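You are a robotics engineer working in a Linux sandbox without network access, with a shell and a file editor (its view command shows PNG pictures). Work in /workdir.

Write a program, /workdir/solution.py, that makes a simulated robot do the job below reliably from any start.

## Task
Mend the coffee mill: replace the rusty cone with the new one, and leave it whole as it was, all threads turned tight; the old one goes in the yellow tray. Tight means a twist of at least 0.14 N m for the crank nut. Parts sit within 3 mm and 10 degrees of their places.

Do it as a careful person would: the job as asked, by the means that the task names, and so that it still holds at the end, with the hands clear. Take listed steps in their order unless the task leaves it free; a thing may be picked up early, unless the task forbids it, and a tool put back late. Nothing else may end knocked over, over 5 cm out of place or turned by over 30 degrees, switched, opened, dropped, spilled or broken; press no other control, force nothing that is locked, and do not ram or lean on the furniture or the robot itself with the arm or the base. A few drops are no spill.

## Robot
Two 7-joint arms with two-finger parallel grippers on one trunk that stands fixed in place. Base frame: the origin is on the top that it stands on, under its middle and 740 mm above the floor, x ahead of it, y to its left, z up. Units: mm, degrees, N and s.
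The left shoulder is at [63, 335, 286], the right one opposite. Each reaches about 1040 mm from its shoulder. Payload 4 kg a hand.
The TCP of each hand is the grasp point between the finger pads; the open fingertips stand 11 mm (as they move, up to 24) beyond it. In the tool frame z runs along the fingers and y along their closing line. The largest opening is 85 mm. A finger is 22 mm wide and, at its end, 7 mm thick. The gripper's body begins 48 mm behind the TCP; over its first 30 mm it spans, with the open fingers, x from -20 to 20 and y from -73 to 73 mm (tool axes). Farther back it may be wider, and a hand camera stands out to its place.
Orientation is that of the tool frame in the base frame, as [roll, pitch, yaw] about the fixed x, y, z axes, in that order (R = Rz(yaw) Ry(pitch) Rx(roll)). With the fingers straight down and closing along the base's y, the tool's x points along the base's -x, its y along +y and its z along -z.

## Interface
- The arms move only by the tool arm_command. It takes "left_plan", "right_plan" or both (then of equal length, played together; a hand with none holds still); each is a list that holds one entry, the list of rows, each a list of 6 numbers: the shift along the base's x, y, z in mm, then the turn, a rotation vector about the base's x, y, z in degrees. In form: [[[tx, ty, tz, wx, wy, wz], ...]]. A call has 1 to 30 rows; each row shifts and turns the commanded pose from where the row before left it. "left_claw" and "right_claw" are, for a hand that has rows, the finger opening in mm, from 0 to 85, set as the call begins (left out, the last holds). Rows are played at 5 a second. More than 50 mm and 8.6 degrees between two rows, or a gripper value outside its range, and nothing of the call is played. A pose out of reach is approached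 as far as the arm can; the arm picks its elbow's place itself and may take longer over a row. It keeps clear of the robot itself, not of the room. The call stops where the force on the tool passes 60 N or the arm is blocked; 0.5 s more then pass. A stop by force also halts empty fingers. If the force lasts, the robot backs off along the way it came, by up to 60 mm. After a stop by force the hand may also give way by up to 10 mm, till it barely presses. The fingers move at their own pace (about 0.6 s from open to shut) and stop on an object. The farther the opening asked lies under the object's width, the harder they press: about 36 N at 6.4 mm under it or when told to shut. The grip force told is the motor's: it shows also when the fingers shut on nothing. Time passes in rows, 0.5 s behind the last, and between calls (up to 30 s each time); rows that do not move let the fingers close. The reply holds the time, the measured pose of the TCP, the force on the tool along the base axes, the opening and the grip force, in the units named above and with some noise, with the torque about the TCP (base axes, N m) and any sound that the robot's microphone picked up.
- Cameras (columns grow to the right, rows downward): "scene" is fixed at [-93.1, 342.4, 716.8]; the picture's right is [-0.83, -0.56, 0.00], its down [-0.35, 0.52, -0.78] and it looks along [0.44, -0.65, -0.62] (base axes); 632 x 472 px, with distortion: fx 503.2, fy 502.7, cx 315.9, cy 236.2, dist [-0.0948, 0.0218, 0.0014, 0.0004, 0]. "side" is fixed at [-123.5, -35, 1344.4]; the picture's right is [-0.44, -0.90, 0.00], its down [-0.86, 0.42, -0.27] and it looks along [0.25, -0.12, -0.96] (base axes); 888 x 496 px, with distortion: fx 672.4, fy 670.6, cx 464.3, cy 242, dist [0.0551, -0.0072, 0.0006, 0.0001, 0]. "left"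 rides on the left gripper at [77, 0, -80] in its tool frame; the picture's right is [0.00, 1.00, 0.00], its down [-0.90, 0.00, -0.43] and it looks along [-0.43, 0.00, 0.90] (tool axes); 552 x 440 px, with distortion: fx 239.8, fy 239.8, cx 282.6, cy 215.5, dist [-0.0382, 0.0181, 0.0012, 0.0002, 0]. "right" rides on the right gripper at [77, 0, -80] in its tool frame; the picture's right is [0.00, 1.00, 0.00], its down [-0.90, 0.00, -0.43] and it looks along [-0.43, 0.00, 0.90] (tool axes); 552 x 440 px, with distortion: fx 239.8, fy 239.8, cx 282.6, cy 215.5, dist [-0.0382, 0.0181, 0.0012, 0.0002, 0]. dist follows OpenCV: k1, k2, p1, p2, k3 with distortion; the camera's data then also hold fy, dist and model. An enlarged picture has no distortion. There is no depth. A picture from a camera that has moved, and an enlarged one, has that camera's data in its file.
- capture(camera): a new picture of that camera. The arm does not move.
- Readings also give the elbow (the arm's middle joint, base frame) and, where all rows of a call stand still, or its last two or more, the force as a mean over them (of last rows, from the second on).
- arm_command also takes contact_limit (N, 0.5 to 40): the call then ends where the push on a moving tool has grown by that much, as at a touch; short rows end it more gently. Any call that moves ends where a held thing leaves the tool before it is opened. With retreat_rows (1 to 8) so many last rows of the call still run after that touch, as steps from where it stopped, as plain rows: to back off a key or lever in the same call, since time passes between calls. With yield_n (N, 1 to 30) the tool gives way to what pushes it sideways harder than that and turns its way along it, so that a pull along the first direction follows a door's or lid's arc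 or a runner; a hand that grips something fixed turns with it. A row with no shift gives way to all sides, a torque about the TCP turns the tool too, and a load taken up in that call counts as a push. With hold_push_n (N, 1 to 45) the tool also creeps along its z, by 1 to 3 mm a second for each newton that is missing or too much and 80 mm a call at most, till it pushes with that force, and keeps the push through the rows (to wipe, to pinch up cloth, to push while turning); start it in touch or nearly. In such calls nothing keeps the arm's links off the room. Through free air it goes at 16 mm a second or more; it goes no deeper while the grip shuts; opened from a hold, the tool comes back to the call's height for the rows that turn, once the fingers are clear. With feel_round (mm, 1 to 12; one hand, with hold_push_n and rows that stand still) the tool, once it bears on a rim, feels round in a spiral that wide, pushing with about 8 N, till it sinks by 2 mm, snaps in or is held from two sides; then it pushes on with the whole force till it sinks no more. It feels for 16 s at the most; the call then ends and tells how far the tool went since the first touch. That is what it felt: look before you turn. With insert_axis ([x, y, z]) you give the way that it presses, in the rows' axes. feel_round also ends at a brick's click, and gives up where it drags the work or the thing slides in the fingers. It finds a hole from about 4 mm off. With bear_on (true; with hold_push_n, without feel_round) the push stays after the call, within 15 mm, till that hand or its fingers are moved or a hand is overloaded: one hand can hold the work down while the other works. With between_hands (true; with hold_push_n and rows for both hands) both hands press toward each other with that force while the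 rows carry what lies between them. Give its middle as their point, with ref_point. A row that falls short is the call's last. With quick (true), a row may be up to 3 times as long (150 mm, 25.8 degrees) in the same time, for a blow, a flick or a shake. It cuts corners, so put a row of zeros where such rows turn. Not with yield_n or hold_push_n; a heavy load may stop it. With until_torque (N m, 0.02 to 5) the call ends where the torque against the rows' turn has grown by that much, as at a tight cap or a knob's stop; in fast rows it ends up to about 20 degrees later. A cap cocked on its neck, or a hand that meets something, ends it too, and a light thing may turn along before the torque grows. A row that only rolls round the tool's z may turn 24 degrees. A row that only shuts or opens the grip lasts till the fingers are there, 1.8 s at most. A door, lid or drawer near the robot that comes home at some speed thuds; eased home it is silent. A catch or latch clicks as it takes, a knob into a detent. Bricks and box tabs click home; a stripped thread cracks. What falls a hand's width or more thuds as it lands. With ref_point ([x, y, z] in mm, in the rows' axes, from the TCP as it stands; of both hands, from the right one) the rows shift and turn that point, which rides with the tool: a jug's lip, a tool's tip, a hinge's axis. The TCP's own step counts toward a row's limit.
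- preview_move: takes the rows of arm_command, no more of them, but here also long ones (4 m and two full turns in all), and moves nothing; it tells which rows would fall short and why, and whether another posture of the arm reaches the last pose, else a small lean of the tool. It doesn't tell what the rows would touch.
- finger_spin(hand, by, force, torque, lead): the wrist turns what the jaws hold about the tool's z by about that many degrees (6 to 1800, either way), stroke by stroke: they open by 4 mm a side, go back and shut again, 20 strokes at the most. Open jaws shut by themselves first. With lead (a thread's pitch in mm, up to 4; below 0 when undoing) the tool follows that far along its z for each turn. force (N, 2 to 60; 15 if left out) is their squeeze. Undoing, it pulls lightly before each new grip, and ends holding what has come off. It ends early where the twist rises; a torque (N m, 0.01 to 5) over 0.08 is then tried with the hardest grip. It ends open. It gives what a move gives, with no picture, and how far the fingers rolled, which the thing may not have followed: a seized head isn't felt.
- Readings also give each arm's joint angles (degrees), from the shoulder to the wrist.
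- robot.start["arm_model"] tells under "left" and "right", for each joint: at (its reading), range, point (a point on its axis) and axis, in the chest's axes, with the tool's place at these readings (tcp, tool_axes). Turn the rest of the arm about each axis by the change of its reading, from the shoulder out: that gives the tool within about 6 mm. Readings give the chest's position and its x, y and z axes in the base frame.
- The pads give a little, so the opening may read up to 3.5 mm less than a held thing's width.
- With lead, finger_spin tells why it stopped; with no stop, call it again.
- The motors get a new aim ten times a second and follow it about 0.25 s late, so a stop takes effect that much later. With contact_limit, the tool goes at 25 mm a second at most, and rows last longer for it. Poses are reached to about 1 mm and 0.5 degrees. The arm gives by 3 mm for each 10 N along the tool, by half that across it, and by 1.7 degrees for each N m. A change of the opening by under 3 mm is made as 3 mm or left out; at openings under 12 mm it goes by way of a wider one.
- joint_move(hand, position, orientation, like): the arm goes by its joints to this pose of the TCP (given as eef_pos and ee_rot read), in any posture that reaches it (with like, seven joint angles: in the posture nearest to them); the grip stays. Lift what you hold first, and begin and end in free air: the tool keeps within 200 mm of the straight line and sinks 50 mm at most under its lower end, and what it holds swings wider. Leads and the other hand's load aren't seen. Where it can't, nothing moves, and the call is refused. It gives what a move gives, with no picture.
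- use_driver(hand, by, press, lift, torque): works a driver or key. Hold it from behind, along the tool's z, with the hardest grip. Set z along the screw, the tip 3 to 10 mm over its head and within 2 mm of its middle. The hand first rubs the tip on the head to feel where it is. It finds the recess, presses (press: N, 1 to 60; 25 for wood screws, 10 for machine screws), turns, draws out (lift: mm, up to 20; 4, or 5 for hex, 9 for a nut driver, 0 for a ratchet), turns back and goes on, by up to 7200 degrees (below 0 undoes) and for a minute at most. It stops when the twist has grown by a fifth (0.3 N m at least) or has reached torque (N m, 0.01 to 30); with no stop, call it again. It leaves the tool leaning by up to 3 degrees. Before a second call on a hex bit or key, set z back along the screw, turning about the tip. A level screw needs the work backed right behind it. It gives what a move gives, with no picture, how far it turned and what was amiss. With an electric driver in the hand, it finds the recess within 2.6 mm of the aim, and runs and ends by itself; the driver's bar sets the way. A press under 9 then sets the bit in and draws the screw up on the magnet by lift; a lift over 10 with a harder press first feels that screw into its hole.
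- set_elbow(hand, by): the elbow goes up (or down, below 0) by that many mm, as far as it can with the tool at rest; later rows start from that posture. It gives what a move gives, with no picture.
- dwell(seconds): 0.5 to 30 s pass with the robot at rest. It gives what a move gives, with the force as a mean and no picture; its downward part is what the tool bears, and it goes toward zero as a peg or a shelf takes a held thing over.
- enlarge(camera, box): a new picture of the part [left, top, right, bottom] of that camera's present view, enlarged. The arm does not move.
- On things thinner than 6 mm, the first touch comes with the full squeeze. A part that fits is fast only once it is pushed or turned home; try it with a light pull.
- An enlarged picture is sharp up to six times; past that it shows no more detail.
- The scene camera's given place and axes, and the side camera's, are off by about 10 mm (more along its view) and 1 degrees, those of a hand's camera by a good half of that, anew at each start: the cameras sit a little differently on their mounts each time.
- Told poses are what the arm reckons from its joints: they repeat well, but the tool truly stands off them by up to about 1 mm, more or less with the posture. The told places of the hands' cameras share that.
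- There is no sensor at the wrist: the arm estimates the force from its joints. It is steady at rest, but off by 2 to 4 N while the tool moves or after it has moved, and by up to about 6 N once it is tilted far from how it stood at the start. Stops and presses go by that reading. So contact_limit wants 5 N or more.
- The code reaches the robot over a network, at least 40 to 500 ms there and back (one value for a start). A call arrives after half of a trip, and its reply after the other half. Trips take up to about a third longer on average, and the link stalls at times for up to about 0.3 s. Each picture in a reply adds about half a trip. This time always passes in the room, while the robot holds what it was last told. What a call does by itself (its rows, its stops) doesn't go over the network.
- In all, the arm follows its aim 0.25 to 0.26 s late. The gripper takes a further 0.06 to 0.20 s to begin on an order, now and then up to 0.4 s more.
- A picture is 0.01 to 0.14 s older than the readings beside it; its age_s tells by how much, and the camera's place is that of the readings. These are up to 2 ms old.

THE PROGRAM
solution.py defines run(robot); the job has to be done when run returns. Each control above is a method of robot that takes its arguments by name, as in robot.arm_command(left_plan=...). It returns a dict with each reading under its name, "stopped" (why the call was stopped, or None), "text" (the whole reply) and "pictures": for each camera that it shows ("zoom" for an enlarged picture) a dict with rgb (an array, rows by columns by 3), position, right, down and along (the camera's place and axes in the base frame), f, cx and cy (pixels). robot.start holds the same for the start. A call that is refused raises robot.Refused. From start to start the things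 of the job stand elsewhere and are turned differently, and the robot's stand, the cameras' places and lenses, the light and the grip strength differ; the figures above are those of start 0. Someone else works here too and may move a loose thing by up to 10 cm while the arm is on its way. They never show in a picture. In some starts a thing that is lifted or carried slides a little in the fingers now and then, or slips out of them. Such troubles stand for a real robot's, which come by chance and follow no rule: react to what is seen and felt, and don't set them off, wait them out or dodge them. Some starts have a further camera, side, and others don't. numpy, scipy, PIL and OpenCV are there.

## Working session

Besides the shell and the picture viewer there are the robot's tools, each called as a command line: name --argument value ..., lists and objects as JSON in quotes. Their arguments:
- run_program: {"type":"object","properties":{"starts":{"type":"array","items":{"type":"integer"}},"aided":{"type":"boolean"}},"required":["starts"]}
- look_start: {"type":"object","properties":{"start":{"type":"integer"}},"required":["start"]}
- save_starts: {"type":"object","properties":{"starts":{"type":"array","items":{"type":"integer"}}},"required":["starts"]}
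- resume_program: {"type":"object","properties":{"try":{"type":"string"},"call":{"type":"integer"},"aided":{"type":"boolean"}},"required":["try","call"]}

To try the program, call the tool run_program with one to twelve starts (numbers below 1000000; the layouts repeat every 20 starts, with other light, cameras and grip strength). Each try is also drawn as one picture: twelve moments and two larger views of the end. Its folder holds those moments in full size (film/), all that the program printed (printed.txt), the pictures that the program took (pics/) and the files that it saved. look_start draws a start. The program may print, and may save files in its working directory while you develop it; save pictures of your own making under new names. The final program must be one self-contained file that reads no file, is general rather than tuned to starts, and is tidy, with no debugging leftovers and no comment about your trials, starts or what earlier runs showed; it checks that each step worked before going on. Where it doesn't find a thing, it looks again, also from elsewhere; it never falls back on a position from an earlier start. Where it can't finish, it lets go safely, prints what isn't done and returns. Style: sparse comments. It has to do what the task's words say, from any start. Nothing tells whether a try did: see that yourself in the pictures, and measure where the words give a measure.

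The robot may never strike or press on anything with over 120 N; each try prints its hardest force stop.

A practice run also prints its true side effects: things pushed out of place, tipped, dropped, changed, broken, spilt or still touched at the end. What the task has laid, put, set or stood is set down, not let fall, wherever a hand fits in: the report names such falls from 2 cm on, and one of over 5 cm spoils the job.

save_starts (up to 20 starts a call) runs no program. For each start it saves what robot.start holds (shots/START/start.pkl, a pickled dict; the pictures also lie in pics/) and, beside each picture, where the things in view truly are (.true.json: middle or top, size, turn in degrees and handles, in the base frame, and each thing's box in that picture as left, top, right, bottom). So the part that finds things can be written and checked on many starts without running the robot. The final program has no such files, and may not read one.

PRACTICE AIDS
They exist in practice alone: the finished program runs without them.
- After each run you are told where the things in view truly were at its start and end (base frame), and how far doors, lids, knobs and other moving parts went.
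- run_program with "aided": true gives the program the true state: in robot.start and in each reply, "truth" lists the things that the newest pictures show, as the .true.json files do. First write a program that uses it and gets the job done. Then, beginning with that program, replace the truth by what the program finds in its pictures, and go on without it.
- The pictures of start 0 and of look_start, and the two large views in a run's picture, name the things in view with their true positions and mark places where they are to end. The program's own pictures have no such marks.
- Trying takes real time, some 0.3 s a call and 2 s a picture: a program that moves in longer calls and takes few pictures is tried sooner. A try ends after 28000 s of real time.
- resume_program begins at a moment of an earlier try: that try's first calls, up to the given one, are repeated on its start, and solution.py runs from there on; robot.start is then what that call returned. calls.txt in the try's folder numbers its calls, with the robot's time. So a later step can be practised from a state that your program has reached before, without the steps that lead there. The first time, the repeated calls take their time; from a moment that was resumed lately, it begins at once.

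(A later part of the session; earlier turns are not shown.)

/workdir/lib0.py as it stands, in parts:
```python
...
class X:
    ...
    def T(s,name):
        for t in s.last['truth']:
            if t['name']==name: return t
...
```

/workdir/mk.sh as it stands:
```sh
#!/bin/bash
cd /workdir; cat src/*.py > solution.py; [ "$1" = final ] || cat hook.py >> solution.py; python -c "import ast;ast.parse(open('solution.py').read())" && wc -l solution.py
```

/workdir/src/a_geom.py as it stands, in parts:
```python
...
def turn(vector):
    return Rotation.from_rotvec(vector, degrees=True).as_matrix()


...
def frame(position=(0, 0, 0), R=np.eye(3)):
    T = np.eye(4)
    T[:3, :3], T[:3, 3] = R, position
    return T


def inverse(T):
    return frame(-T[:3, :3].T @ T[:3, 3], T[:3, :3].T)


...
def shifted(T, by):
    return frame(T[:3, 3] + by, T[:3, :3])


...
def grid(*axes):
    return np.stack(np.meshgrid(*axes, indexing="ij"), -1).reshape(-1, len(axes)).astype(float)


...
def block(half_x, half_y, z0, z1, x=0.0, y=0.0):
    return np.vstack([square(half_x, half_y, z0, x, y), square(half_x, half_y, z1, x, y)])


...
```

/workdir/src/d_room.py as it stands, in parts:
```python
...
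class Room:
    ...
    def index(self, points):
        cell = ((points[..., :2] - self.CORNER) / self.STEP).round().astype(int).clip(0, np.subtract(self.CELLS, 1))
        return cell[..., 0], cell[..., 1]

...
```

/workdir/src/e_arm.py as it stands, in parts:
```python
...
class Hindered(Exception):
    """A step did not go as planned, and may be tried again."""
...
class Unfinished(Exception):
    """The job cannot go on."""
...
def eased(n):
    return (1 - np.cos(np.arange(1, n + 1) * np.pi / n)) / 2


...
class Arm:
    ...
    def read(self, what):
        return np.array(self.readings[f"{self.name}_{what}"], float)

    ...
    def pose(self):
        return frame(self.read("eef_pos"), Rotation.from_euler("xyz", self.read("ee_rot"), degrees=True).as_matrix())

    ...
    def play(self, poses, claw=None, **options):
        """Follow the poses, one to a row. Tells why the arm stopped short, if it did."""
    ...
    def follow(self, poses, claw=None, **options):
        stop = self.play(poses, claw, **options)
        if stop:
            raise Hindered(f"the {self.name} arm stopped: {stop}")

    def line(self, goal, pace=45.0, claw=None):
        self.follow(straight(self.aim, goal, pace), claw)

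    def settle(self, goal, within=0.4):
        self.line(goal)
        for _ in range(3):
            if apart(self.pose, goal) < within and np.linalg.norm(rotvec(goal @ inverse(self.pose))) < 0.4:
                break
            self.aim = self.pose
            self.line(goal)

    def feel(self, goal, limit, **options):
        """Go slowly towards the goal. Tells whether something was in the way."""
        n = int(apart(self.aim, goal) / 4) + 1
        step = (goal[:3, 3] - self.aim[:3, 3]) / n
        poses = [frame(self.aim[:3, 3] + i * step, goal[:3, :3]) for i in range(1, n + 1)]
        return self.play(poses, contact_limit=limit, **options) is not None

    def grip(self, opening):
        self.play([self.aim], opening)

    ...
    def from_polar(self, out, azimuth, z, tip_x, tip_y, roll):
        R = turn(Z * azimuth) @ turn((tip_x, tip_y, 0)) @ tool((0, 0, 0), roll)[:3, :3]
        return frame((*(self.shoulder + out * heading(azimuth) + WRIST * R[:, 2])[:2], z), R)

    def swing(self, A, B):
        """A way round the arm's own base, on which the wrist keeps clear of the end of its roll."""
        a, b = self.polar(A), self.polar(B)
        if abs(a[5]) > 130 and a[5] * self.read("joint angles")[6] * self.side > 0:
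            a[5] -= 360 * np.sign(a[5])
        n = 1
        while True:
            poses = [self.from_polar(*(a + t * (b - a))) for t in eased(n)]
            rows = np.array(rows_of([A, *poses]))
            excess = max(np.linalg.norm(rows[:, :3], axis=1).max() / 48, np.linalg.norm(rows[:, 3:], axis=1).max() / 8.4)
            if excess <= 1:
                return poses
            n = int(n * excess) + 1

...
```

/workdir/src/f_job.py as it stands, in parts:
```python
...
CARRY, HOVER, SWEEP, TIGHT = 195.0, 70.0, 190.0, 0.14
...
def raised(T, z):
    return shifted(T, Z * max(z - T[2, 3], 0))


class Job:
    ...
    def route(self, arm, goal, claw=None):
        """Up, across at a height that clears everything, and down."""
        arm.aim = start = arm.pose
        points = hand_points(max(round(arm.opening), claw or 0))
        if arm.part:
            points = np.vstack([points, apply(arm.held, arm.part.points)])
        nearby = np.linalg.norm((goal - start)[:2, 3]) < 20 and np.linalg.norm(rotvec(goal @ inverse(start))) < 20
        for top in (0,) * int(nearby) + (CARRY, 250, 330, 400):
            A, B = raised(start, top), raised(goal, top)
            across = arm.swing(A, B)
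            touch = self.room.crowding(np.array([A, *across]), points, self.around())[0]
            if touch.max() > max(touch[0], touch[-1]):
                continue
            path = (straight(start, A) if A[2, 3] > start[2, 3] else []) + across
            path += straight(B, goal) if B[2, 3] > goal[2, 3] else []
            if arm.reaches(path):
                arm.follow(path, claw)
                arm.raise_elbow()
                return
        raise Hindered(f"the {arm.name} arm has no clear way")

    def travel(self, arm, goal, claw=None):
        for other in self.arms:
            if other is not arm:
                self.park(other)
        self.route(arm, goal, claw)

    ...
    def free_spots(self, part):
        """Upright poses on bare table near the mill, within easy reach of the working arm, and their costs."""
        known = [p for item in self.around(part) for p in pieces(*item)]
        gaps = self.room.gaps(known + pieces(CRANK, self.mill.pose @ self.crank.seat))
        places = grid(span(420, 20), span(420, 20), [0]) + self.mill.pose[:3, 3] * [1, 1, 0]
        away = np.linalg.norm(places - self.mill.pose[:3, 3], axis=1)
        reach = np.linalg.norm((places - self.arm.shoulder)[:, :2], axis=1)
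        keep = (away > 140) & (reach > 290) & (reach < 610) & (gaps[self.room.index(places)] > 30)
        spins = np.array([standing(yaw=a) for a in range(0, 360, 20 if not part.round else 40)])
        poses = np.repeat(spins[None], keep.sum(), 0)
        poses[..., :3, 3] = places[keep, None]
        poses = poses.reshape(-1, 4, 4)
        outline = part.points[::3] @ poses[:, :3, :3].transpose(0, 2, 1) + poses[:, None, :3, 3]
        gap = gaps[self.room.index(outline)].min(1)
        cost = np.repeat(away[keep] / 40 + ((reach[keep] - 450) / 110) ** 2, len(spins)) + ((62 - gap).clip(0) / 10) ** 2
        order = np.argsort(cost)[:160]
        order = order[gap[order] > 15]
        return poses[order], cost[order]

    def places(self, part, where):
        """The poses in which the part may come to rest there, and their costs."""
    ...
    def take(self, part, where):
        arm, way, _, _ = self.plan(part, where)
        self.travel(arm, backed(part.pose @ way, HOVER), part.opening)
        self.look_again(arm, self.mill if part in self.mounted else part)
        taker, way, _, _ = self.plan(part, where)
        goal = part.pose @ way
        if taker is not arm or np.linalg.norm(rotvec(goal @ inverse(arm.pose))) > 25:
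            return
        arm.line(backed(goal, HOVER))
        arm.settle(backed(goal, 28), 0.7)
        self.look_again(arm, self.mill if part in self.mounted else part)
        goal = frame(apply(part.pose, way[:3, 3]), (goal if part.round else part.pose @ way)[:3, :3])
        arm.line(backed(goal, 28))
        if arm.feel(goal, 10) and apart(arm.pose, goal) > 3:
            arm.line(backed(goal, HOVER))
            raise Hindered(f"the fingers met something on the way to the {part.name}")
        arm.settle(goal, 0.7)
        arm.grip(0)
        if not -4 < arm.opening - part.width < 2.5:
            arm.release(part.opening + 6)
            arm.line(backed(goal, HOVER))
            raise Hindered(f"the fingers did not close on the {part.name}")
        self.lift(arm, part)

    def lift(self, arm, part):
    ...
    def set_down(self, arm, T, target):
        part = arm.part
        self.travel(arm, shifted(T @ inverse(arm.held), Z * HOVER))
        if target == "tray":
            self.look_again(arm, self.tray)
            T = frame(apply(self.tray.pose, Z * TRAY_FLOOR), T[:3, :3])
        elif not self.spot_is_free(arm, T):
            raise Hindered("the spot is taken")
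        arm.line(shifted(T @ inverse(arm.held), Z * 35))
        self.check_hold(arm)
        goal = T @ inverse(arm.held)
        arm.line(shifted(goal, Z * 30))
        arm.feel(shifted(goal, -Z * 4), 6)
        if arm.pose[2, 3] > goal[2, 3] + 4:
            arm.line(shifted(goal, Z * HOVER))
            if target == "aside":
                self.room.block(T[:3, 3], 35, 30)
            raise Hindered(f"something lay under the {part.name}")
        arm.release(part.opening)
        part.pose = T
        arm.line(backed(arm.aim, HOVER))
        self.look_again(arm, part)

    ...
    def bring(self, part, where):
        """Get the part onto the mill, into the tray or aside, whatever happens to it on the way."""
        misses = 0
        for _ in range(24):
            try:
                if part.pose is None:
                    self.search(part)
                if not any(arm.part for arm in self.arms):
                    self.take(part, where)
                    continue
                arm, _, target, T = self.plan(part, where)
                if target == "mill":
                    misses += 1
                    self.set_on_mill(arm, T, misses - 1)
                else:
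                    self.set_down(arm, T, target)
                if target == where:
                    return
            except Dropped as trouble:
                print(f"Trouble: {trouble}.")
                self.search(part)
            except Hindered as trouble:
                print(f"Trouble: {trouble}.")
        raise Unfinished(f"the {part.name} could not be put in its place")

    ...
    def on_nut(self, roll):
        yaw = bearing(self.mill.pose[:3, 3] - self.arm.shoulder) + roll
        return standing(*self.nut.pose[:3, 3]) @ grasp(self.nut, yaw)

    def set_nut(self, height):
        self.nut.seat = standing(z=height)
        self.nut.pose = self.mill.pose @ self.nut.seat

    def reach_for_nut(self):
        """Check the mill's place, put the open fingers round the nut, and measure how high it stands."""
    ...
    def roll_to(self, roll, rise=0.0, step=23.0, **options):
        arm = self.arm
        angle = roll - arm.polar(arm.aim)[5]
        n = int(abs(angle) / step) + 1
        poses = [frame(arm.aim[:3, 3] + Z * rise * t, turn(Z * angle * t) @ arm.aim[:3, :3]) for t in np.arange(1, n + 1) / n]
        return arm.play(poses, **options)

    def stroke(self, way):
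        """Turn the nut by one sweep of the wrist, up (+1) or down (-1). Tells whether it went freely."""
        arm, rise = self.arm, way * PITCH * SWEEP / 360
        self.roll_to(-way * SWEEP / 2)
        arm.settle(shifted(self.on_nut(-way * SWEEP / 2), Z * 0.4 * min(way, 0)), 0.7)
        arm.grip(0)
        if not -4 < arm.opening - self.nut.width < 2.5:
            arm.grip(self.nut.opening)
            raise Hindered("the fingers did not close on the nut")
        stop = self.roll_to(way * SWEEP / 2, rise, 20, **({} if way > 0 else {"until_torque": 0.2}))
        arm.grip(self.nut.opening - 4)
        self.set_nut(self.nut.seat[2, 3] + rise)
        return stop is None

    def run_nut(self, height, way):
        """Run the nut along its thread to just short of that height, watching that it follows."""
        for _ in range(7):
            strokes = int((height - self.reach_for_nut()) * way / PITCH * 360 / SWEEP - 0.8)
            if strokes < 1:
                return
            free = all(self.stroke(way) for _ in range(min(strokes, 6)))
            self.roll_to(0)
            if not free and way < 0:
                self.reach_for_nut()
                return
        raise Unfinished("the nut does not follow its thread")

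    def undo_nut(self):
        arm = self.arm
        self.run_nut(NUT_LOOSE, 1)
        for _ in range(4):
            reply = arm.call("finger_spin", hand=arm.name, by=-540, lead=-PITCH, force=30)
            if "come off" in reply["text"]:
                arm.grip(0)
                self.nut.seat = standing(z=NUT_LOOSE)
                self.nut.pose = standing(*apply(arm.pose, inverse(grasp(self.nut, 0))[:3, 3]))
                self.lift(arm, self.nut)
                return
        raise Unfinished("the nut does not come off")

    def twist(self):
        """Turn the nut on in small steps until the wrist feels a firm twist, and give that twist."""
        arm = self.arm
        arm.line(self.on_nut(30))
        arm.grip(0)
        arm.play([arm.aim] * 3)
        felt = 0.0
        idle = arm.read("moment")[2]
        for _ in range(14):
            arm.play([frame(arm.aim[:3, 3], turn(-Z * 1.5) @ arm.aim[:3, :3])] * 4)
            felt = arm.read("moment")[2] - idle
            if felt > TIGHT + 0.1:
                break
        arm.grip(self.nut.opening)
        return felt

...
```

```bash
cd /workdir
python - <<'EOF'
import re
p='src/e_arm.py'; s=open(p).read()
a=s.index('    def settle('); b=s.index('    def feel(')
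s=s[:a]+'''    def settle(self, goal):
        """Go to the goal as exactly as the arm's steps of a millimetre allow."""
        self.line(goal)
        for _ in range(2):
            error = (goal - self.pose)[:3, 3]
            if np.abs(error).max() > 0.7:
                self.aim = shifted(goal, -error.round())
                self.follow([goal])

'''+s[b:]
s=s.replace('''    def swing(self, A, B):
        """A way round the arm's own base, on which the wrist keeps clear of the end of its roll."""''','''    def swing(self, A, B, bulge=0.0):
        """A way round the arm's own base, on which the wrist keeps clear of the end of its roll."""''')
s=s.replace('''            poses = [self.from_polar(*(a + t * (b - a))) for t in eased(n)]''','''            poses = [self.from_polar(*(a + t * (b - a) + np.eye(6)[0] * bulge * np.sin(np.pi * t))) for t in eased(n)]''')
s=s.replace('''        n = 1
        while True:''','''        n = 4 if bulge else 1
        while True:''')
open(p,'w').write(s)
p='src/f_job.py'; s=open(p).read()
s=s.replace(', 0.7)\n        self.look_again',')\n        self.look_again').replace('arm.settle(goal, 0.7)','arm.settle(goal)').replace('min(way, 0)), 0.7)','min(way, 0)))')
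s=s.replace('''        for top in (0,) * int(nearby) + (CARRY, 250, 330, 400):
            A, B = raised(start, top), raised(goal, top)
            across = arm.swing(A, B)
''','''        for bulge, top in grid((0, -50, 50, -100), (0,) * int(nearby) + (CARRY, 250, 330, 400)):
            A, B = raised(start, top), raised(goal, top)
            across = arm.swing(A, B, bulge)
''')
s=s.replace('''        cost = np.repeat(away[keep] / 40 + ((reach[keep] - 450) / 110) ** 2, len(spins)) + ((62 - gap).clip(0) / 10) ** 2
''','''        cost = away / 40 + ((reach - 450) / 110) ** 2 + (130 - places[:, 0]).clip(0) / 10
        cost = np.repeat(cost[keep], len(spins)) + ((62 - gap).clip(0) / 10) ** 2
''')
s=s.replace('''        self.travel(arm, shifted(T @ inverse(arm.held), Z * HOVER))
        if target == "tray":''','''        try:
            self.travel(arm, shifted(T @ inverse(arm.held), Z * HOVER))
        except Dropped:
            raise
        except Hindered:
            if target == "aside":
                self.room.block(T[:3, 3], 35, 30)
            raise
        if target == "tray":''')
a=s.index('    def stroke('); b=s.index('    def twist(')
s=s[:a]+'''    def stroke(self, way):
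        """Turn the nut by one sweep of the wrist, up (+1) or down (-1), and keep hold of it."""
        arm, rise = self.arm, way * PITCH * SWEEP / 360
        arm.grip(self.nut.opening - 4)
        self.roll_to(-way * SWEEP / 2)
        arm.settle(shifted(self.on_nut(-way * SWEEP / 2), Z * 0.4 * min(way, 0)))
        arm.grip(0)
        if not -4 < arm.opening - self.nut.width < 2.5:
            arm.grip(self.nut.opening)
            raise Hindered("the fingers did not close on the nut")
        stop = self.roll_to(way * SWEEP / 2, rise, 20, **({} if way > 0 else {"until_torque": 0.3}))
        self.set_nut(min(self.nut.seat[2, 3] + rise, NUT_LOOSE))
        return stop is None

    def run_nut(self, height, way):
        """Run the nut along its thread to just short of that height, watching that it follows."""
        for _ in range(7):
            strokes = int((height - self.reach_for_nut()) * way / PITCH * 360 / SWEEP - 0.8)
            if strokes < 1:
                return
            free = all(self.stroke(way) for _ in range(min(strokes, 6)))
            self.arm.grip(self.nut.opening)
            self.roll_to(0)
            if not free and way < 0:
                self.reach_for_nut()
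                return
        raise Unfinished("the nut does not follow its thread")

    def undo_nut(self):
        arm = self.arm
        self.run_nut(NUT_LOOSE - 0.5, 1)
        for _ in range(9):
            self.stroke(1)
            aim, before = arm.aim, arm.pose
            arm.play([shifted(aim, Z * rise) for rise in (1, 2, 3, 4, 4)])
            if arm.pose[2, 3] > before[2, 3] + 2.5:
                self.set_nut(NUT_LOOSE)
                self.nut.pose = shifted(self.nut.pose, (arm.pose - before)[:3, 3])
                self.lift(arm, self.nut)
                return
            arm.line(aim)
        arm.grip(self.nut.opening)
        raise Unfinished("the nut does not come off")

'''+s[b:]
s=s.replace('''        for _ in range(14):
            arm.play([frame(arm.aim[:3, 3], turn(-Z * 1.5) @ arm.aim[:3, :3])] * 4)
            felt = arm.read("moment")[2] - idle
            if felt > TIGHT + 0.1:''','''        for _ in range(24):
            arm.play([frame(arm.aim[:3, 3], turn(-Z) @ arm.aim[:3, :3])] * 4)
            felt = arm.read("moment")[2] - idle
            if felt > 2 * TIGHT:''')
open(p,'w').write(s)
EOF
grep -n "settle" src/*.py; ./mk.sh
```

```text
src/e_arm.py:99:    def settle(self, goal):
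src/f_job.py:303:        arm.settle(backed(goal, 28))
src/f_job.py:310:        arm.settle(goal)
src/f_job.py:382:        arm.settle(above @ inverse(arm.held))
src/f_job.py:437:        arm.settle(backed(self.on_nut(0), 22))
src/f_job.py:461:        arm.settle(shifted(self.on_nut(-way * SWEEP / 2), Z * 0.4 * min(way, 0)))
1541 solution.py
```

run_program --starts '[5,0,1,2,3,4,6,8,9,10,11,12]' --aided true

```text
start 5: the program ran to its end; ended at 434 s after 355 calls; force stops 0; side effects: cm cone old was dropped, not set down; picture: runs/015_start5/film.png
truly, at the start (base frame, mm): coffee mill middle [181.0, -24.0, 63.0], turned -87.0 degrees; new cone middle [304.0, 174.0, 17.0], turned 15.0 degrees; bridge bar middle [181.0, -24.0, 93.0], turned -87.0 degrees; mill crank middle [141.0, -26.0, 121.0], turned -177.0 degrees; crank nut middle [181.0, -24.0, 125.0], turned -87.0 degrees; rusty cone middle [181.0, -24.0, 67.0], turned -87.0 degrees; scrap top [203.0, -238.0, 4.0], turned -117.0 degrees; leaflet middle [465.0, -158.0, 133.0], turned -105.0 degrees; fondue lid middle [447.0, 192.0, 15.0], turned -90.0 degrees; splash guard middle [572.0, 162.0, 12.0], turned -90.0 degrees; yellow fondue fork middle [426.0, 349.0, 15.0], turned 0.0 degrees; white fondue fork middle [462.0, 349.0, 15.0], turned 0.0 degrees; blue fondue fork middle [498.0, 349.0, 15.0], turned 0.0 degrees; green fondue fork middle [534.0, 349.0, 15.0], turned 0.0 degrees; fork rest middle [482.0, 342.0, 6.0], turned -90.0 degrees; fondue pot middle [652.0, 297.0, 28.0], turned -90.0 degrees
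truly, at the end (base frame, mm): coffee mill middle [181.0, -24.0, 63.0], turned -87.0 degrees; new cone middle [304.0, 174.0, 17.0], turned 15.0 degrees; bridge bar middle [301.0, -104.0, 9.0], turned -120.0 degrees; mill crank middle [87.0, -151.0, 19.0], turned 160.0 degrees; crank nut middle [322.0, 35.0, 10.0], turned -50.0 degrees; rusty cone middle [181.0, -24.0, 67.0], turned -87.0 degrees; scrap top [203.0, -238.0, 4.0], turned -117.0 degrees; green fondue fork middle [534.0, 349.0, 15.0], turned 0.0 degrees; blue fondue fork middle [498.0, 349.0, 15.0], turned 0.0 degrees; white fondue fork middle [462.0, 349.0, 15.0], turned 0.0 degrees; fondue pot middle [652.0, 297.0, 28.0], turned -90.0 degrees; fork rest middle [482.0, 342.0, 6.0], turned -90.0 degrees; yellow fondue fork middle [426.0, 349.0, 15.0], turned 0.0 degrees; splash guard middle [572.0, 162.0, 12.0], turned -90.0 degrees; fondue lid middle [447.0, 192.0, 15.0], turned -90.0 degrees; fondue slate middle [497.0, 577.0, 34.0], turned -90.0 degrees
#38 t=30 Done: look over the table.
#52 t=66 Done: study the mill.
#163 t=232 Done: undo the nut.
#174 t=248 Done: lay the nut aside.
#197 t=278 Done: take off the crank.
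#219 t=305 Done: take off the bridge bar.
#231 t=323 Trouble: the rusty cone slipped out of the fingers.
#231 t=323 Looking for the rusty cone.
#353 t=428 Stopping, as the rusty cone is not to be seen. Not done: put the rusty cone in the tray, fit the new cone, fit the bridge bar, fit the crank, put the nut on, tighten the nut.
real 557 cpu 32

start 0: the program ran to its end; ended at 980 s after 581 calls; force stops 0; side effects: none; picture: runs/015_start0/film.png
truly, at the start (base frame, mm): coffee mill middle [214.0, -219.0, 63.0], turned -64.0 degrees; new cone middle [251.0, 8.0, 17.0], turned 30.0 degrees; bridge bar middle [214.0, -219.0, 93.0], turned -63.0 degrees; mill crank middle [178.0, -237.0, 121.0], turned -153.0 degrees; crank nut middle [214.0, -219.0, 125.0], turned -64.0 degrees; rusty cone middle [214.0, -219.0, 67.0], turned -64.0 degrees; scrap top [242.0, -406.0, 4.0], turned -107.0 degrees; splash guard middle [572.0, 12.0, 12.0], turned -90.0 degrees; fondue lid middle [447.0, 42.0, 15.0], turned -90.0 degrees; leaflet middle [491.0, -301.0, 133.0], turned -107.0 degrees; green fondue fork middle [534.0, 199.0, 15.0], turned 0.0 degrees; fondue pot middle [652.0, 147.0, 28.0], turned -90.0 degrees; blue fondue fork middle [498.0, 199.0, 15.0], turned 0.0 degrees; white fondue fork middle [462.0, 199.0, 15.0], turned 0.0 degrees; yellow fondue fork middle [426.0, 199.0, 15.0], turned 0.0 degrees; fork rest middle [482.0, 192.0, 6.0], turned -90.0 degrees
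truly, at the end (base frame, mm): coffee mill middle [214.0, -219.0, 63.0], turned -64.0 degrees; new cone middle [213.0, -219.0, 67.0], turned 24.0 degrees; bridge bar middle [214.0, -219.0, 93.0], turned -63.0 degrees; mill crank middle [177.0, -234.0, 121.0], turned -158.0 degrees; crank nut middle [214.0, -219.0, 125.0], turned -92.0 degrees; rusty cone middle [244.0, -406.0, 21.0], turned 111.0 degrees; scrap top [242.0, -406.0, 4.0], turned -107.0 degrees; yellow tray middle [242.0, -406.0, 11.0], turned -107.0 degrees; leaflet middle [491.0, -301.0, 133.0], turned -107.0 degrees; fondue lid middle [447.0, 42.0, 15.0], turned -90.0 degrees
#52 t=34 Done: look over the table.
#66 t=88 Done: study the mill.
#172 t=266 Done: undo the nut.
#183 t=282 Done: lay the nut aside.
#206 t=317 Done: take off the crank.
#230 t=350 Done: take off the bridge bar.
#267 t=401 Trouble: the rusty cone slipped out of the fingers.
#267 t=401 Looking for the rusty cone.
#298 t=440 Done: put the rusty cone in the tray.
#320 t=476 Done: fit the new cone.
#343 t=512 Done: fit the bridge bar.
#364 t=542 Trouble: the crank stopped 23 mm short of its seat.
#373 t=552 Done: fit the crank.
#393 t=579 Done: put the nut on.
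#466 t=741 The nut stands at 118.8 mm and bears 0.01 N m.
#505 t=850 The nut stands at 115.6 mm and bears 0.13 N m.
#543 t=913 The nut stands at 115.3 mm and bears 0.16 N m.
#579 t=978 The nut stands at 114.0 mm and bears 0.20 N m.
#579 t=978 Done: tighten the nut.
real 1079 cpu 41

start 1: the program ran to its end; ended at 600 s after 450 calls; force stops 0; side effects: none; picture: runs/015_start1/film.png
truly, at the start (base frame, mm): coffee mill middle [187.0, 28.0, 63.0], turned -80.0 degrees; new cone middle [265.0, 142.0, 17.0], turned -106.0 degrees; bridge bar middle [187.0, 28.0, 93.0], turned -80.0 degrees; mill crank middle [147.0, 21.0, 121.0], turned -170.0 degrees; crank nut middle [187.0, 28.0, 125.0], turned -80.0 degrees; rusty cone middle [187.0, 28.0, 67.0], turned -80.0 degrees; scrap top [264.0, -216.0, 4.0], turned -125.0 degrees; fondue lid middle [497.0, 242.0, 15.0], turned -90.0 degrees; leaflet middle [494.0, -172.0, 133.0], turned -99.0 degrees; yellow fondue fork middle [476.0, 399.0, 15.0], turned 0.0 degrees; white fondue fork middle [512.0, 399.0, 15.0], turned 0.0 degrees; blue fondue fork middle [548.0, 399.0, 15.0], turned 0.0 degrees; splash guard middle [622.0, 212.0, 12.0], turned -90.0 degrees; green fondue fork middle [584.0, 399.0, 15.0], turned 0.0 degrees; fork rest middle [532.0, 392.0, 6.0], turned -90.0 degrees; yellow tray middle [264.0, -216.0, 11.0], turned -125.0 degrees
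truly, at the end (base frame, mm): coffee mill middle [187.0, 28.0, 63.0], turned -80.0 degrees; new cone middle [187.0, 28.0, 67.0], turned -119.0 degrees; bridge bar middle [187.0, 28.0, 93.0], turned -80.0 degrees; mill crank middle [147.0, 23.0, 121.0], turned -174.0 degrees; crank nut middle [187.0, 28.0, 125.0], turned -9.0 degrees; rusty cone middle [263.0, -218.0, 21.0], turned 48.0 degrees; scrap top [264.0, -216.0, 4.0], turned -125.0 degrees; yellow tray middle [264.0, -216.0, 11.0], turned -125.0 degrees; leaflet middle [494.0, -172.0, 133.0], turned -99.0 degrees; fondue lid middle [497.0, 242.0, 15.0], turned -90.0 degrees
#37 t=27 Done: look over the table.
#51 t=58 Done: study the mill.
#155 t=210 Done: undo the nut.
#159 t=215 Trouble: the spot is taken.
#169 t=228 Done: lay the nut aside.
#192 t=253 Done: take off the crank.
#216 t=279 Done: take off the bridge bar.
#260 t=335 Done: put the rusty cone in the tray.
#282 t=361 Done: fit the new cone.
#304 t=387 Done: fit the bridge bar.
#324 t=409 Done: fit the crank.
#345 t=430 Done: put the nut on.
#448 t=597 The nut stands at 115.3 mm and bears 0.37 N m.
#448 t=597 Done: tighten the nut.
real 707 cpu 29

start 2: the program ran to its end; ended at 597 s after 446 calls; force stops 0; side effects: none; picture: runs/015_start2/film.png
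truly, at the start (base frame, mm): coffee mill middle [133.0, -117.0, 63.0], turned -89.0 degrees; new cone middle [38.0, 156.0, 17.0], turned -170.0 degrees; bridge bar middle [133.0, -117.0, 93.0], turned -89.0 degrees; mill crank middle [93.0, -118.0, 121.0], turned -179.0 degrees; crank nut middle [133.0, -117.0, 125.0], turned -89.0 degrees; rusty cone middle [133.0, -117.0, 67.0], turned -89.0 degrees; scrap top [297.0, -26.0, 4.0], turned -56.0 degrees; leaflet middle [473.0, 154.0, 133.0], turned -63.0 degrees; yellow tray middle [297.0, -26.0, 11.0], turned -56.0 degrees
truly, at the end (base frame, mm): coffee mill middle [133.0, -117.0, 63.0], turned -89.0 degrees; new cone middle [38.0, 156.0, 17.0], turned -170.0 degrees; bridge bar middle [133.0, -118.0, 93.0], turned -89.0 degrees; mill crank middle [229.0, -271.0, 19.0], turned -21.0 degrees; crank nut middle [373.0, -118.0, 10.0], turned 1.0 degrees; rusty cone middle [133.0, -117.0, 67.0], turned -89.0 degrees; scrap top [297.0, -26.0, 4.0], turned -56.0 degrees; yellow tray middle [297.0, -26.0, 11.0], turned -56.0 degrees
#46 t=36 Done: look over the table.
#60 t=87 Done: study the mill.
#169 t=276 Done: undo the nut.
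#172 t=282 Trouble: the spot is taken.
#182 t=295 Done: lay the nut aside.
#207 t=336 Done: take off the crank.
#217 t=351 Trouble: the fingers met something on the way to the bridge bar.
#226 t=361 Trouble: the fingers met something on the way to the bridge bar.
#235 t=370 Trouble: the fingers met something on the way to the bridge bar.
#245 t=381 Trouble: the fingers met something on the way to the bridge bar.
#256 t=393 Trouble: the fingers met something on the way to the bridge bar.
#265 t=402 Trouble: the fingers met something on the way to the bridge bar.
#276 t=414 Trouble: the fingers met something on the way to the bridge bar.
#287 t=426 Trouble: the fingers met something on the way to the bridge bar.
#296 t=436 Trouble: the fingers met something on the way to the bridge bar.
#305 t=445 Trouble: the fingers met something on the way to the bridge bar.
#314 t=455 Trouble: the fingers met something on the way to the bridge bar.
#323 t=465 Trouble: the fingers met something on the way to the bridge bar.
#332 t=474 Trouble: the fingers met something on the way to the bridge bar.
#341 t=484 Trouble: the fingers met something on the way to the bridge bar.
#351 t=495 Trouble: the fingers met something on the way to the bridge bar.
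#362 t=506 Trouble: the fingers met something on the way to the bridge bar.
#373 t=518 Trouble: the fingers met something on the way to the bridge bar.
#384 t=530 Trouble: the fingers met something on the way to the bridge bar.
#393 t=540 Trouble: the fingers met something on the way to the bridge bar.
#404 t=551 Trouble: the fingers met something on the way to the bridge bar.
#413 t=561 Trouble: the fingers met something on the way to the bridge bar.
#424 t=573 Trouble: the fingers met something on the way to the bridge bar.
#433 t=582 Trouble: the fingers met something on the way to the bridge bar.
#444 t=594 Trouble: the fingers met something on the way to the bridge bar.
#444 t=594 Stopping, as the bridge bar could not be put in its place. Not done: take off the bridge bar, put the rusty cone in the tray, fit the new cone, fit the bridge bar, fit the crank, put the nut on, tighten the nut.
real 631 cpu 35

start 3: the program ran to its end; ended at 651 s after 447 calls; force stops 0; side effects: none; picture: runs/015_start3/film.png
truly, at the start (base frame, mm): coffee mill middle [263.0, 25.0, 63.0], turned -63.0 degrees; new cone middle [111.0, 118.0, 17.0], turned -72.0 degrees; bridge bar middle [263.0, 25.0, 93.0], turned -63.0 degrees; mill crank middle [227.0, 7.0, 121.0], turned -153.0 degrees; crank nut middle [263.0, 25.0, 125.0], turned -63.0 degrees; rusty cone middle [263.0, 25.0, 67.0], turned -63.0 degrees; scrap top [438.0, -78.0, 4.0], turned -41.0 degrees; yellow tray middle [438.0, -78.0, 11.0], turned -41.0 degrees; leaflet middle [534.0, 143.0, 133.0], turned -65.0 degrees
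truly, at the end (base frame, mm): coffee mill middle [263.0, 25.0, 63.0], turned -63.0 degrees; new cone middle [263.0, 25.0, 67.0], turned 17.0 degrees; bridge bar middle [263.0, 25.0, 93.0], turned -63.0 degrees; mill crank middle [226.0, 9.0, 121.0], turned -157.0 degrees; crank nut middle [263.0, 25.0, 125.0], turned -118.0 degrees; rusty cone middle [440.0, -78.0, 21.0], turned -154.0 degrees; scrap top [438.0, -78.0, 4.0], turned -41.0 degrees; yellow tray middle [438.0, -78.0, 11.0], turned -41.0 degrees; leaflet middle [534.0, 143.0, 133.0], turned -65.0 degrees; fondue lid middle [251.0, 381.0, 15.0], turned -45.0 degrees; leaflet middle [186.0, 867.0, 133.0], turned -64.0 degrees
#51 t=32 Done: look over the table.
#66 t=82 Done: study the mill.
#161 t=233 Done: undo the nut.
#172 t=247 Done: lay the nut aside.
#194 t=276 Done: take off the crank.
#221 t=314 Done: take off the bridge bar.
#243 t=345 Done: put the rusty cone in the tray.
#264 t=376 Done: fit the new cone.
#284 t=405 Done: fit the bridge bar.
#307 t=437 Done: fit the crank.
#327 t=460 Done: put the nut on.
#445 t=648 The nut stands at 115.4 mm and bears 0.32 N m.
#445 t=648 Done: tighten the nut.
real 750 cpu 36

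start 4: the program ran to its end; ended at 822 s after 461 calls; force stops 0; side effects: none; picture: runs/015_start4/film.png
truly, at the start (base frame, mm): coffee mill middle [195.0, -64.0, 63.0], turned -100.0 degrees; new cone middle [319.0, -182.0, 17.0], turned 114.0 degrees; bridge bar middle [195.0, -64.0, 93.0], turned -100.0 degrees; mill crank middle [155.0, -57.0, 121.0], turned 171.0 degrees; crank nut middle [195.0, -64.0, 125.0], turned -100.0 degrees; rusty cone middle [195.0, -64.0, 67.0], turned -100.0 degrees; scrap top [229.0, -207.0, 4.0], turned -89.0 degrees; leaflet middle [526.0, -197.0, 133.0], turned -110.0 degrees; fondue lid middle [497.0, 142.0, 15.0], turned -90.0 degrees
truly, at the end (base frame, mm): coffee mill middle [194.0, -64.0, 63.0], turned -100.0 degrees; new cone middle [195.0, -64.0, 67.0], turned 180.0 degrees; bridge bar middle [195.0, -64.0, 93.0], turned -99.0 degrees; mill crank middle [155.0, -57.0, 121.0], turned 169.0 degrees; crank nut middle [194.0, -64.0, 125.0], turned -129.0 degrees; rusty cone middle [229.0, -208.0, 21.0], turned -51.0 degrees; scrap top [229.0, -207.0, 4.0], turned -89.0 degrees; yellow tray middle [229.0, -207.0, 11.0], turned -89.0 degrees; leaflet middle [526.0, -197.0, 133.0], turned -110.0 degrees; fondue lid middle [497.0, 142.0, 15.0], turned -90.0 degrees
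#43 t=33 Done: look over the table.
#57 t=78 Done: study the mill.
#153 t=241 Done: undo the nut.
#163 t=255 Done: lay the nut aside.
#189 t=290 Done: take off the crank.
#211 t=319 Done: take off the bridge bar.
#233 t=350 Done: put the rusty cone in the tray.
#257 t=384 Done: fit the new cone.
#280 t=416 Done: fit the bridge bar.
#301 t=444 Done: fit the crank.
#323 t=474 Done: put the nut on.
#388 t=617 The nut stands at 118.9 mm and bears -0.08 N m.
#426 t=727 The nut stands at 116.1 mm and bears -0.03 N m.
#459 t=820 The nut stands at 115.5 mm and bears 0.29 N m.
#459 t=820 Done: tighten the nut.
real 914 cpu 31

start 6: the program ran to its end; ended at 727 s after 454 calls; force stops 0; side effects: none; picture: runs/015_start6/film.png
truly, at the start (base frame, mm): coffee mill middle [158.0, -118.0, 63.0], turned -122.0 degrees; new cone middle [289.0, -61.0, 17.0], turned 124.0 degrees; bridge bar middle [158.0, -118.0, 93.0], turned -122.0 degrees; mill crank middle [124.0, -97.0, 121.0], turned 149.0 degrees; crank nut middle [158.0, -118.0, 125.0], turned -122.0 degrees; rusty cone middle [158.0, -118.0, 67.0], turned -122.0 degrees; scrap top [218.0, -373.0, 4.0], turned -103.0 degrees; splash guard middle [572.0, 12.0, 12.0], turned -90.0 degrees; fondue lid middle [447.0, 42.0, 15.0], turned -90.0 degrees; green fondue fork middle [534.0, 199.0, 15.0], turned 0.0 degrees; fondue pot middle [652.0, 147.0, 28.0], turned -90.0 degrees; blue fondue fork middle [498.0, 199.0, 15.0], turned 0.0 degrees; white fondue fork middle [462.0, 199.0, 15.0], turned 0.0 degrees; leaflet middle [487.0, -315.0, 133.0], turned -107.0 degrees; yellow fondue fork middle [426.0, 199.0, 15.0], turned 0.0 degrees; fork rest middle [482.0, 192.0, 6.0], turned -90.0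 degrees
truly, at the end (base frame, mm): coffee mill middle [158.0, -118.0, 63.0], turned -122.0 degrees; new cone middle [158.0, -118.0, 67.0], turned 85.0 degrees; bridge bar middle [157.0, -118.0, 93.0], turned -122.0 degrees; mill crank middle [124.0, -97.0, 121.0], turned 148.0 degrees; crank nut middle [158.0, -118.0, 125.0], turned -132.0 degrees; rusty cone middle [217.0, -374.0, 21.0], turned 23.0 degrees; scrap top [218.0, -373.0, 4.0], turned -103.0 degrees; yellow tray middle [218.0, -373.0, 11.0], turned -103.0 degrees; fondue lid middle [447.0, 42.0, 15.0], turned -90.0 degrees; leaflet middle [487.0, -315.0, 133.0], turned -107.0 degrees
#42 t=36 Done: look over the table.
#56 t=83 Done: study the mill.
#156 t=249 Done: undo the nut.
#166 t=263 Done: lay the nut aside.
#189 t=294 Done: take off the crank.
#211 t=327 Done: take off the bridge bar.
#257 t=391 Done: put the rusty cone in the tray.
#278 t=425 Done: fit the new cone.
#300 t=455 Done: fit the bridge bar.
#322 t=485 Done: fit the crank.
#342 t=511 Done: put the nut on.
#452 t=725 The nut stands at 114.3 mm and bears 0.37 N m.
#452 t=725 Done: tighten the nut.
real 797 cpu 33

start 8: the program ran to its end; ended at 387 s after 262 calls; force stops 0; side effects: none; picture: runs/015_start8/film.png
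truly, at the start (base frame, mm): coffee mill middle [158.0, -54.0, 63.0], turned -105.0 degrees; new cone middle [290.0, 0.0, 17.0], turned -104.0 degrees; bridge bar middle [158.0, -54.0, 93.0], turned -105.0 degrees; mill crank middle [119.0, -44.0, 121.0], turned 166.0 degrees; crank nut middle [158.0, -54.0, 125.0], turned -105.0 degrees; rusty cone middle [158.0, -54.0, 67.0], turned -105.0 degrees; scrap top [309.0, -286.0, 4.0], turned -92.0 degrees; leaflet middle [543.0, -193.0, 133.0], turned -105.0 degrees; splash guard middle [622.0, 112.0, 12.0], turned -90.0 degrees; fondue lid middle [497.0, 142.0, 15.0], turned -90.0 degrees; yellow tray middle [309.0, -286.0, 11.0], turned -92.0 degrees; blue fondue fork middle [548.0, 299.0, 15.0], turned 0.0 degrees; white fondue fork middle [512.0, 299.0, 15.0], turned 0.0 degrees; green fondue fork middle [584.0, 299.0, 15.0], turned 0.0 degrees; yellow fondue fork middle [476.0, 299.0, 15.0], turned 0.0 degrees; fondue pot middle [702.0, 247.0, 28.0], turned -90.0 degrees
truly, at the end (base frame, mm): coffee mill middle [158.0, -54.0, 63.0], turned -105.0 degrees; new cone middle [290.0, 0.0, 17.0], turned -104.0 degrees; bridge bar middle [158.0, -54.0, 93.0], turned -105.0 degrees; mill crank middle [119.0, -44.0, 118.0], turned 165.0 degrees; crank nut middle [158.0, -54.0, 131.0], turned -77.0 degrees; rusty cone middle [158.0, -54.0, 67.0], turned -105.0 degrees; scrap top [309.0, -286.0, 4.0], turned -92.0 degrees; leaflet middle [543.0, -193.0, 133.0], turned -105.0 degrees; yellow tray middle [309.0, -286.0, 11.0], turned -92.0 degrees
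#43 t=37 Done: look over the table.
#57 t=85 Done: study the mill.
#149 t=243 Trouble: the crank nut slipped out of the fingers.
#149 t=243 Looking for the crank nut.
#260 t=379 Stopping, as the crank nut is not to be seen. Not done: undo the nut, lay the nut aside, take off the crank, take off the bridge bar, put the rusty cone in the tray, fit the new cone, fit the bridge bar, fit the crank, put the nut on, tighten the nut.
real 471 cpu 31

start 9: the program ran to its end; ended at 406 s after 355 calls; force stops 0; side effects: none; picture: runs/015_start9/film.png
truly, at the start (base frame, mm): coffee mill middle [169.0, -51.0, 63.0], turned -113.0 degrees; new cone middle [489.0, 55.0, 17.0], turned -119.0 degrees; bridge bar middle [169.0, -51.0, 93.0], turned -113.0 degrees; mill crank middle [132.0, -35.0, 121.0], turned 157.0 degrees; crank nut middle [169.0, -51.0, 125.0], turned -113.0 degrees; rusty cone middle [169.0, -51.0, 67.0], turned -113.0 degrees; scrap top [210.0, -226.0, 4.0], turned -98.0 degrees; leaflet middle [508.0, -226.0, 133.0], turned -105.0 degrees; yellow tray middle [210.0, -226.0, 11.0], turned -98.0 degrees; fondue lid middle [497.0, 192.0, 15.0], turned -90.0 degrees
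truly, at the end (base frame, mm): coffee mill middle [169.0, -51.0, 63.0], turned -113.0 degrees; new cone middle [489.0, 55.0, 17.0], turned -119.0 degrees; bridge bar middle [368.0, 129.0, 9.0], turned -40.0 degrees; mill crank middle [336.0, 8.0, 19.0], turned 80.0 degrees; crank nut middle [309.0, -112.0, 10.0], turned 141.0 degrees; rusty cone middle [169.0, -50.0, 67.0], turned -118.0 degrees; scrap top [210.0, -226.0, 4.0], turned -98.0 degrees; leaflet middle [508.0, -226.0, 133.0], turned -105.0 degrees; yellow tray middle [210.0, -226.0, 11.0], turned -98.0 degrees
#51 t=27 Done: look over the table.
#65 t=74 Done: study the mill.
#159 t=213 Done: undo the nut.
#169 t=227 Done: lay the nut aside.
#193 t=255 Done: take off the crank.
#218 t=283 Done: take off the bridge bar.
#231 t=299 Trouble: the rusty cone slipped out of the fingers.
#231 t=299 Looking for the rusty cone.
#353 t=402 Stopping, as the rusty cone is not to be seen. Not done: put the rusty cone in the tray, fit the new cone, fit the bridge bar, fit the crank, put the nut on, tighten the nut.
real 550 cpu 42

start 10: the program ran to its end; ended at 718 s after 462 calls; force stops 0; side effects: none; picture: runs/015_start10/film.png
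truly, at the start (base frame, mm): coffee mill middle [191.0, -62.0, 63.0], turned -101.0 degrees; new cone middle [271.0, 176.0, 17.0], turned -89.0 degrees; bridge bar middle [191.0, -62.0, 93.0], turned -101.0 degrees; mill crank middle [152.0, -55.0, 121.0], turned 170.0 degrees; crank nut middle [191.0, -62.0, 125.0], turned -101.0 degrees; rusty cone middle [191.0, -62.0, 67.0], turned -101.0 degrees; scrap top [193.0, -234.0, 4.0], turned -108.0 degrees; leaflet middle [457.0, -178.0, 133.0], turned -105.0 degrees; fondue lid middle [447.0, 192.0, 15.0], turned -90.0 degrees; yellow tray middle [193.0, -234.0, 11.0], turned -108.0 degrees; splash guard middle [572.0, 162.0, 12.0], turned -90.0 degrees; yellow fondue fork middle [426.0, 349.0, 15.0], turned 0.0 degrees; white fondue fork middle [462.0, 349.0, 15.0], turned 0.0 degrees; blue fondue fork middle [498.0, 349.0, 15.0], turned 0.0 degrees
truly, at the end (base frame, mm): coffee mill middle [191.0, -62.0, 63.0], turned -101.0 degrees; new cone middle [191.0, -62.0, 67.0], turned -140.0 degrees; bridge bar middle [191.0, -62.0, 93.0], turned -100.0 degrees; mill crank middle [152.0, -55.0, 121.0], turned 169.0 degrees; crank nut middle [191.0, -62.0, 125.0], turned 19.0 degrees; rusty cone middle [194.0, -236.0, 21.0], turned -42.0 degrees; scrap top [193.0, -234.0, 4.0], turned -108.0 degrees; yellow tray middle [193.0, -234.0, 11.0], turned -108.0 degrees; leaflet middle [457.0, -178.0, 133.0], turned -105.0 degrees; fondue lid middle [447.0, 192.0, 15.0], turned -90.0 degrees
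#37 t=34 Done: look over the table.
#51 t=74 Done: study the mill.
#158 t=245 Done: undo the nut.
#169 t=262 Done: lay the nut aside.
#192 t=294 Done: take off the crank.
#216 t=329 Done: take off the bridge bar.
#238 t=363 Done: put the rusty cone in the tray.
#281 t=425 Done: fit the new cone.
#305 t=458 Done: fit the bridge bar.
#329 t=489 Done: fit the crank.
#350 t=521 Done: put the nut on.
#460 t=715 The nut stands at 115.4 mm and bears 0.31 N m.
#460 t=715 Done: tighten the nut.
real 778 cpu 29

start 11: the program ran to its end; ended at 336 s after 266 calls; force stops 0; side effects: cm cone old is still touched; picture: runs/015_start11/film.png
truly, at the start (base frame, mm): coffee mill middle [202.0, -183.0, 63.0], turned -129.0 degrees; new cone middle [267.0, -12.0, 17.0], turned 114.0 degrees; bridge bar middle [202.0, -183.0, 93.0], turned -129.0 degrees; mill crank middle [170.0, -158.0, 121.0], turned 141.0 degrees; crank nut middle [202.0, -183.0, 125.0], turned -129.0 degrees; rusty cone middle [202.0, -183.0, 67.0], turned -129.0 degrees; scrap top [195.0, -398.0, 4.0], turned -112.0 degrees; leaflet middle [487.0, -319.0, 133.0], turned -108.0 degrees; fondue lid middle [447.0, 42.0, 15.0], turned -90.0 degrees
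truly, at the end (base frame, mm): coffee mill middle [201.0, -183.0, 63.0], turned -129.0 degrees; new cone middle [267.0, -12.0, 17.0], turned 114.0 degrees; bridge bar middle [162.0, -3.0, 9.0], turned -120.0 degrees; mill crank middle [335.0, 16.0, 19.0], turned 100.0 degrees; crank nut middle [321.0, -103.0, 10.0], turned -156.0 degrees; rusty cone middle [62.0, -144.0, 41.0], turned -167.0 degrees; scrap top [195.0, -398.0, 4.0], turned -112.0 degrees; yellow tray middle [195.0, -398.0, 11.0], turned -112.0 degrees; fondue lid middle [447.0, 42.0, 15.0], turned -90.0 degrees
#37 t=28 Done: look over the table.
#52 t=64 Done: study the mill.
#154 t=220 Done: undo the nut.
#164 t=233 Done: lay the nut aside.
#187 t=260 Done: take off the crank.
#211 t=288 Done: take off the bridge bar.
#245 t=328 Trouble: the left arm has no clear way.
#246 t=328 Trouble: the left arm has no clear way.
#247 t=328 Trouble: the left arm has no clear way.
#248 t=328 Trouble: the left arm has no clear way.
#249 t=328 Trouble: the left arm has no clear way.
#250 t=328 Trouble: the left arm has no clear way.
#251 t=328 Trouble: the left arm has no clear way.
#252 t=328 Trouble: the left arm has no clear way.
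#253 t=328 Trouble: the left arm has no clear way.
#254 t=328 Trouble: the left arm has no clear way.
#255 t=328 Trouble: the left arm has no clear way.
#256 t=328 Trouble: the left arm has no clear way.
#257 t=328 Trouble: the left arm has no clear way.
#258 t=328 Trouble: the left arm has no clear way.
#259 t=328 Trouble: the left arm has no clear way.
#260 t=328 Trouble: the left arm has no clear way.
#261 t=328 Trouble: the left arm has no clear way.
#262 t=328 Trouble: the left arm has no clear way.
#263 t=328 Trouble: the left arm has no clear way.
#264 t=328 Trouble: the left arm has no clear way.
#265 t=328 Trouble: the left arm has no clear way.
#265 t=328 Stopping, as the rusty cone could not be put in its place. Not done: put the rusty cone in the tray, fit the new cone, fit the bridge bar, fit the crank, put the nut on, tighten the nut.
real 435 cpu 26

start 12: the program ran to its end; ended at 658 s after 481 calls; force stops 0; side effects: none; picture: runs/015_start12/film.png
truly, at the start (base frame, mm): coffee mill middle [180.0, 47.0, 63.0], turned -118.0 degrees; new cone middle [307.0, 212.0, 17.0], turned 58.0 degrees; bridge bar middle [180.0, 47.0, 93.0], turned -118.0 degrees; mill crank middle [145.0, 66.0, 121.0], turned 152.0 degrees; crank nut middle [180.0, 47.0, 125.0], turned -118.0 degrees; rusty cone middle [180.0, 47.0, 67.0], turned -118.0 degrees; scrap top [193.0, -123.0, 4.0], turned -61.0 degrees; leaflet middle [443.0, -107.0, 133.0], turned -107.0 degrees; fondue lid middle [397.0, 242.0, 15.0], turned -90.0 degrees; yellow fondue fork middle [376.0, 399.0, 15.0], turned 0.0 degrees; white fondue fork middle [412.0, 399.0, 15.0], turned 0.0 degrees; blue fondue fork middle [448.0, 399.0, 15.0], turned 0.0 degrees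; splash guard middle [522.0, 212.0, 12.0], turned -90.0 degrees; green fondue fork middle [484.0, 399.0, 15.0], turned 0.0 degrees; fork rest middle [432.0, 392.0, 6.0], turned -90.0 degrees; yellow tray middle [193.0, -123.0, 11.0], turned -61.0 degrees
truly, at the end (base frame, mm): coffee mill middle [180.0, 47.0, 63.0], turned -118.0 degrees; new cone middle [180.0, 47.0, 67.0], turned -37.0 degrees; bridge bar middle [180.0, 47.0, 93.0], turned -118.0 degrees; mill crank middle [146.0, 68.0, 121.0], turned 148.0 degrees; crank nut middle [180.0, 47.0, 125.0], turned 3.0 degrees; rusty cone middle [191.0, -123.0, 21.0], turned -146.0 degrees; scrap top [193.0, -123.0, 4.0], turned -61.0 degrees; yellow tray middle [193.0, -123.0, 11.0], turned -61.0 degrees; leaflet middle [443.0, -107.0, 133.0], turned -107.0 degrees; fondue lid middle [397.0, 242.0, 15.0], turned -90.0 degrees; yellow fondue fork middle [376.0, 399.0, 15.0], turned 0.0 degrees; splash guard middle [522.0, 212.0, 12.0], turned -90.0 degrees
#37 t=27 Done: look over the table.
#51 t=58 Done: study the mill.
#151 t=210 Done: undo the nut.
#161 t=222 Done: lay the nut aside.
#184 t=252 Done: take off the crank.
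#208 t=277 Done: take off the bridge bar.
#252 t=326 Done: put the rusty cone in the tray.
#273 t=356 Done: fit the new cone.
#294 t=378 Done: fit the bridge bar.
#317 t=404 Done: fit the crank.
#338 t=426 Done: put the nut on.
#462 t=627 The nut stands at 115.2 mm and bears -0.33 N m.
#479 t=656 The nut stands at 114.5 mm and bears 0.30 N m.
#479 t=656 Done: tighten the nut.
real 778 cpu 29
```

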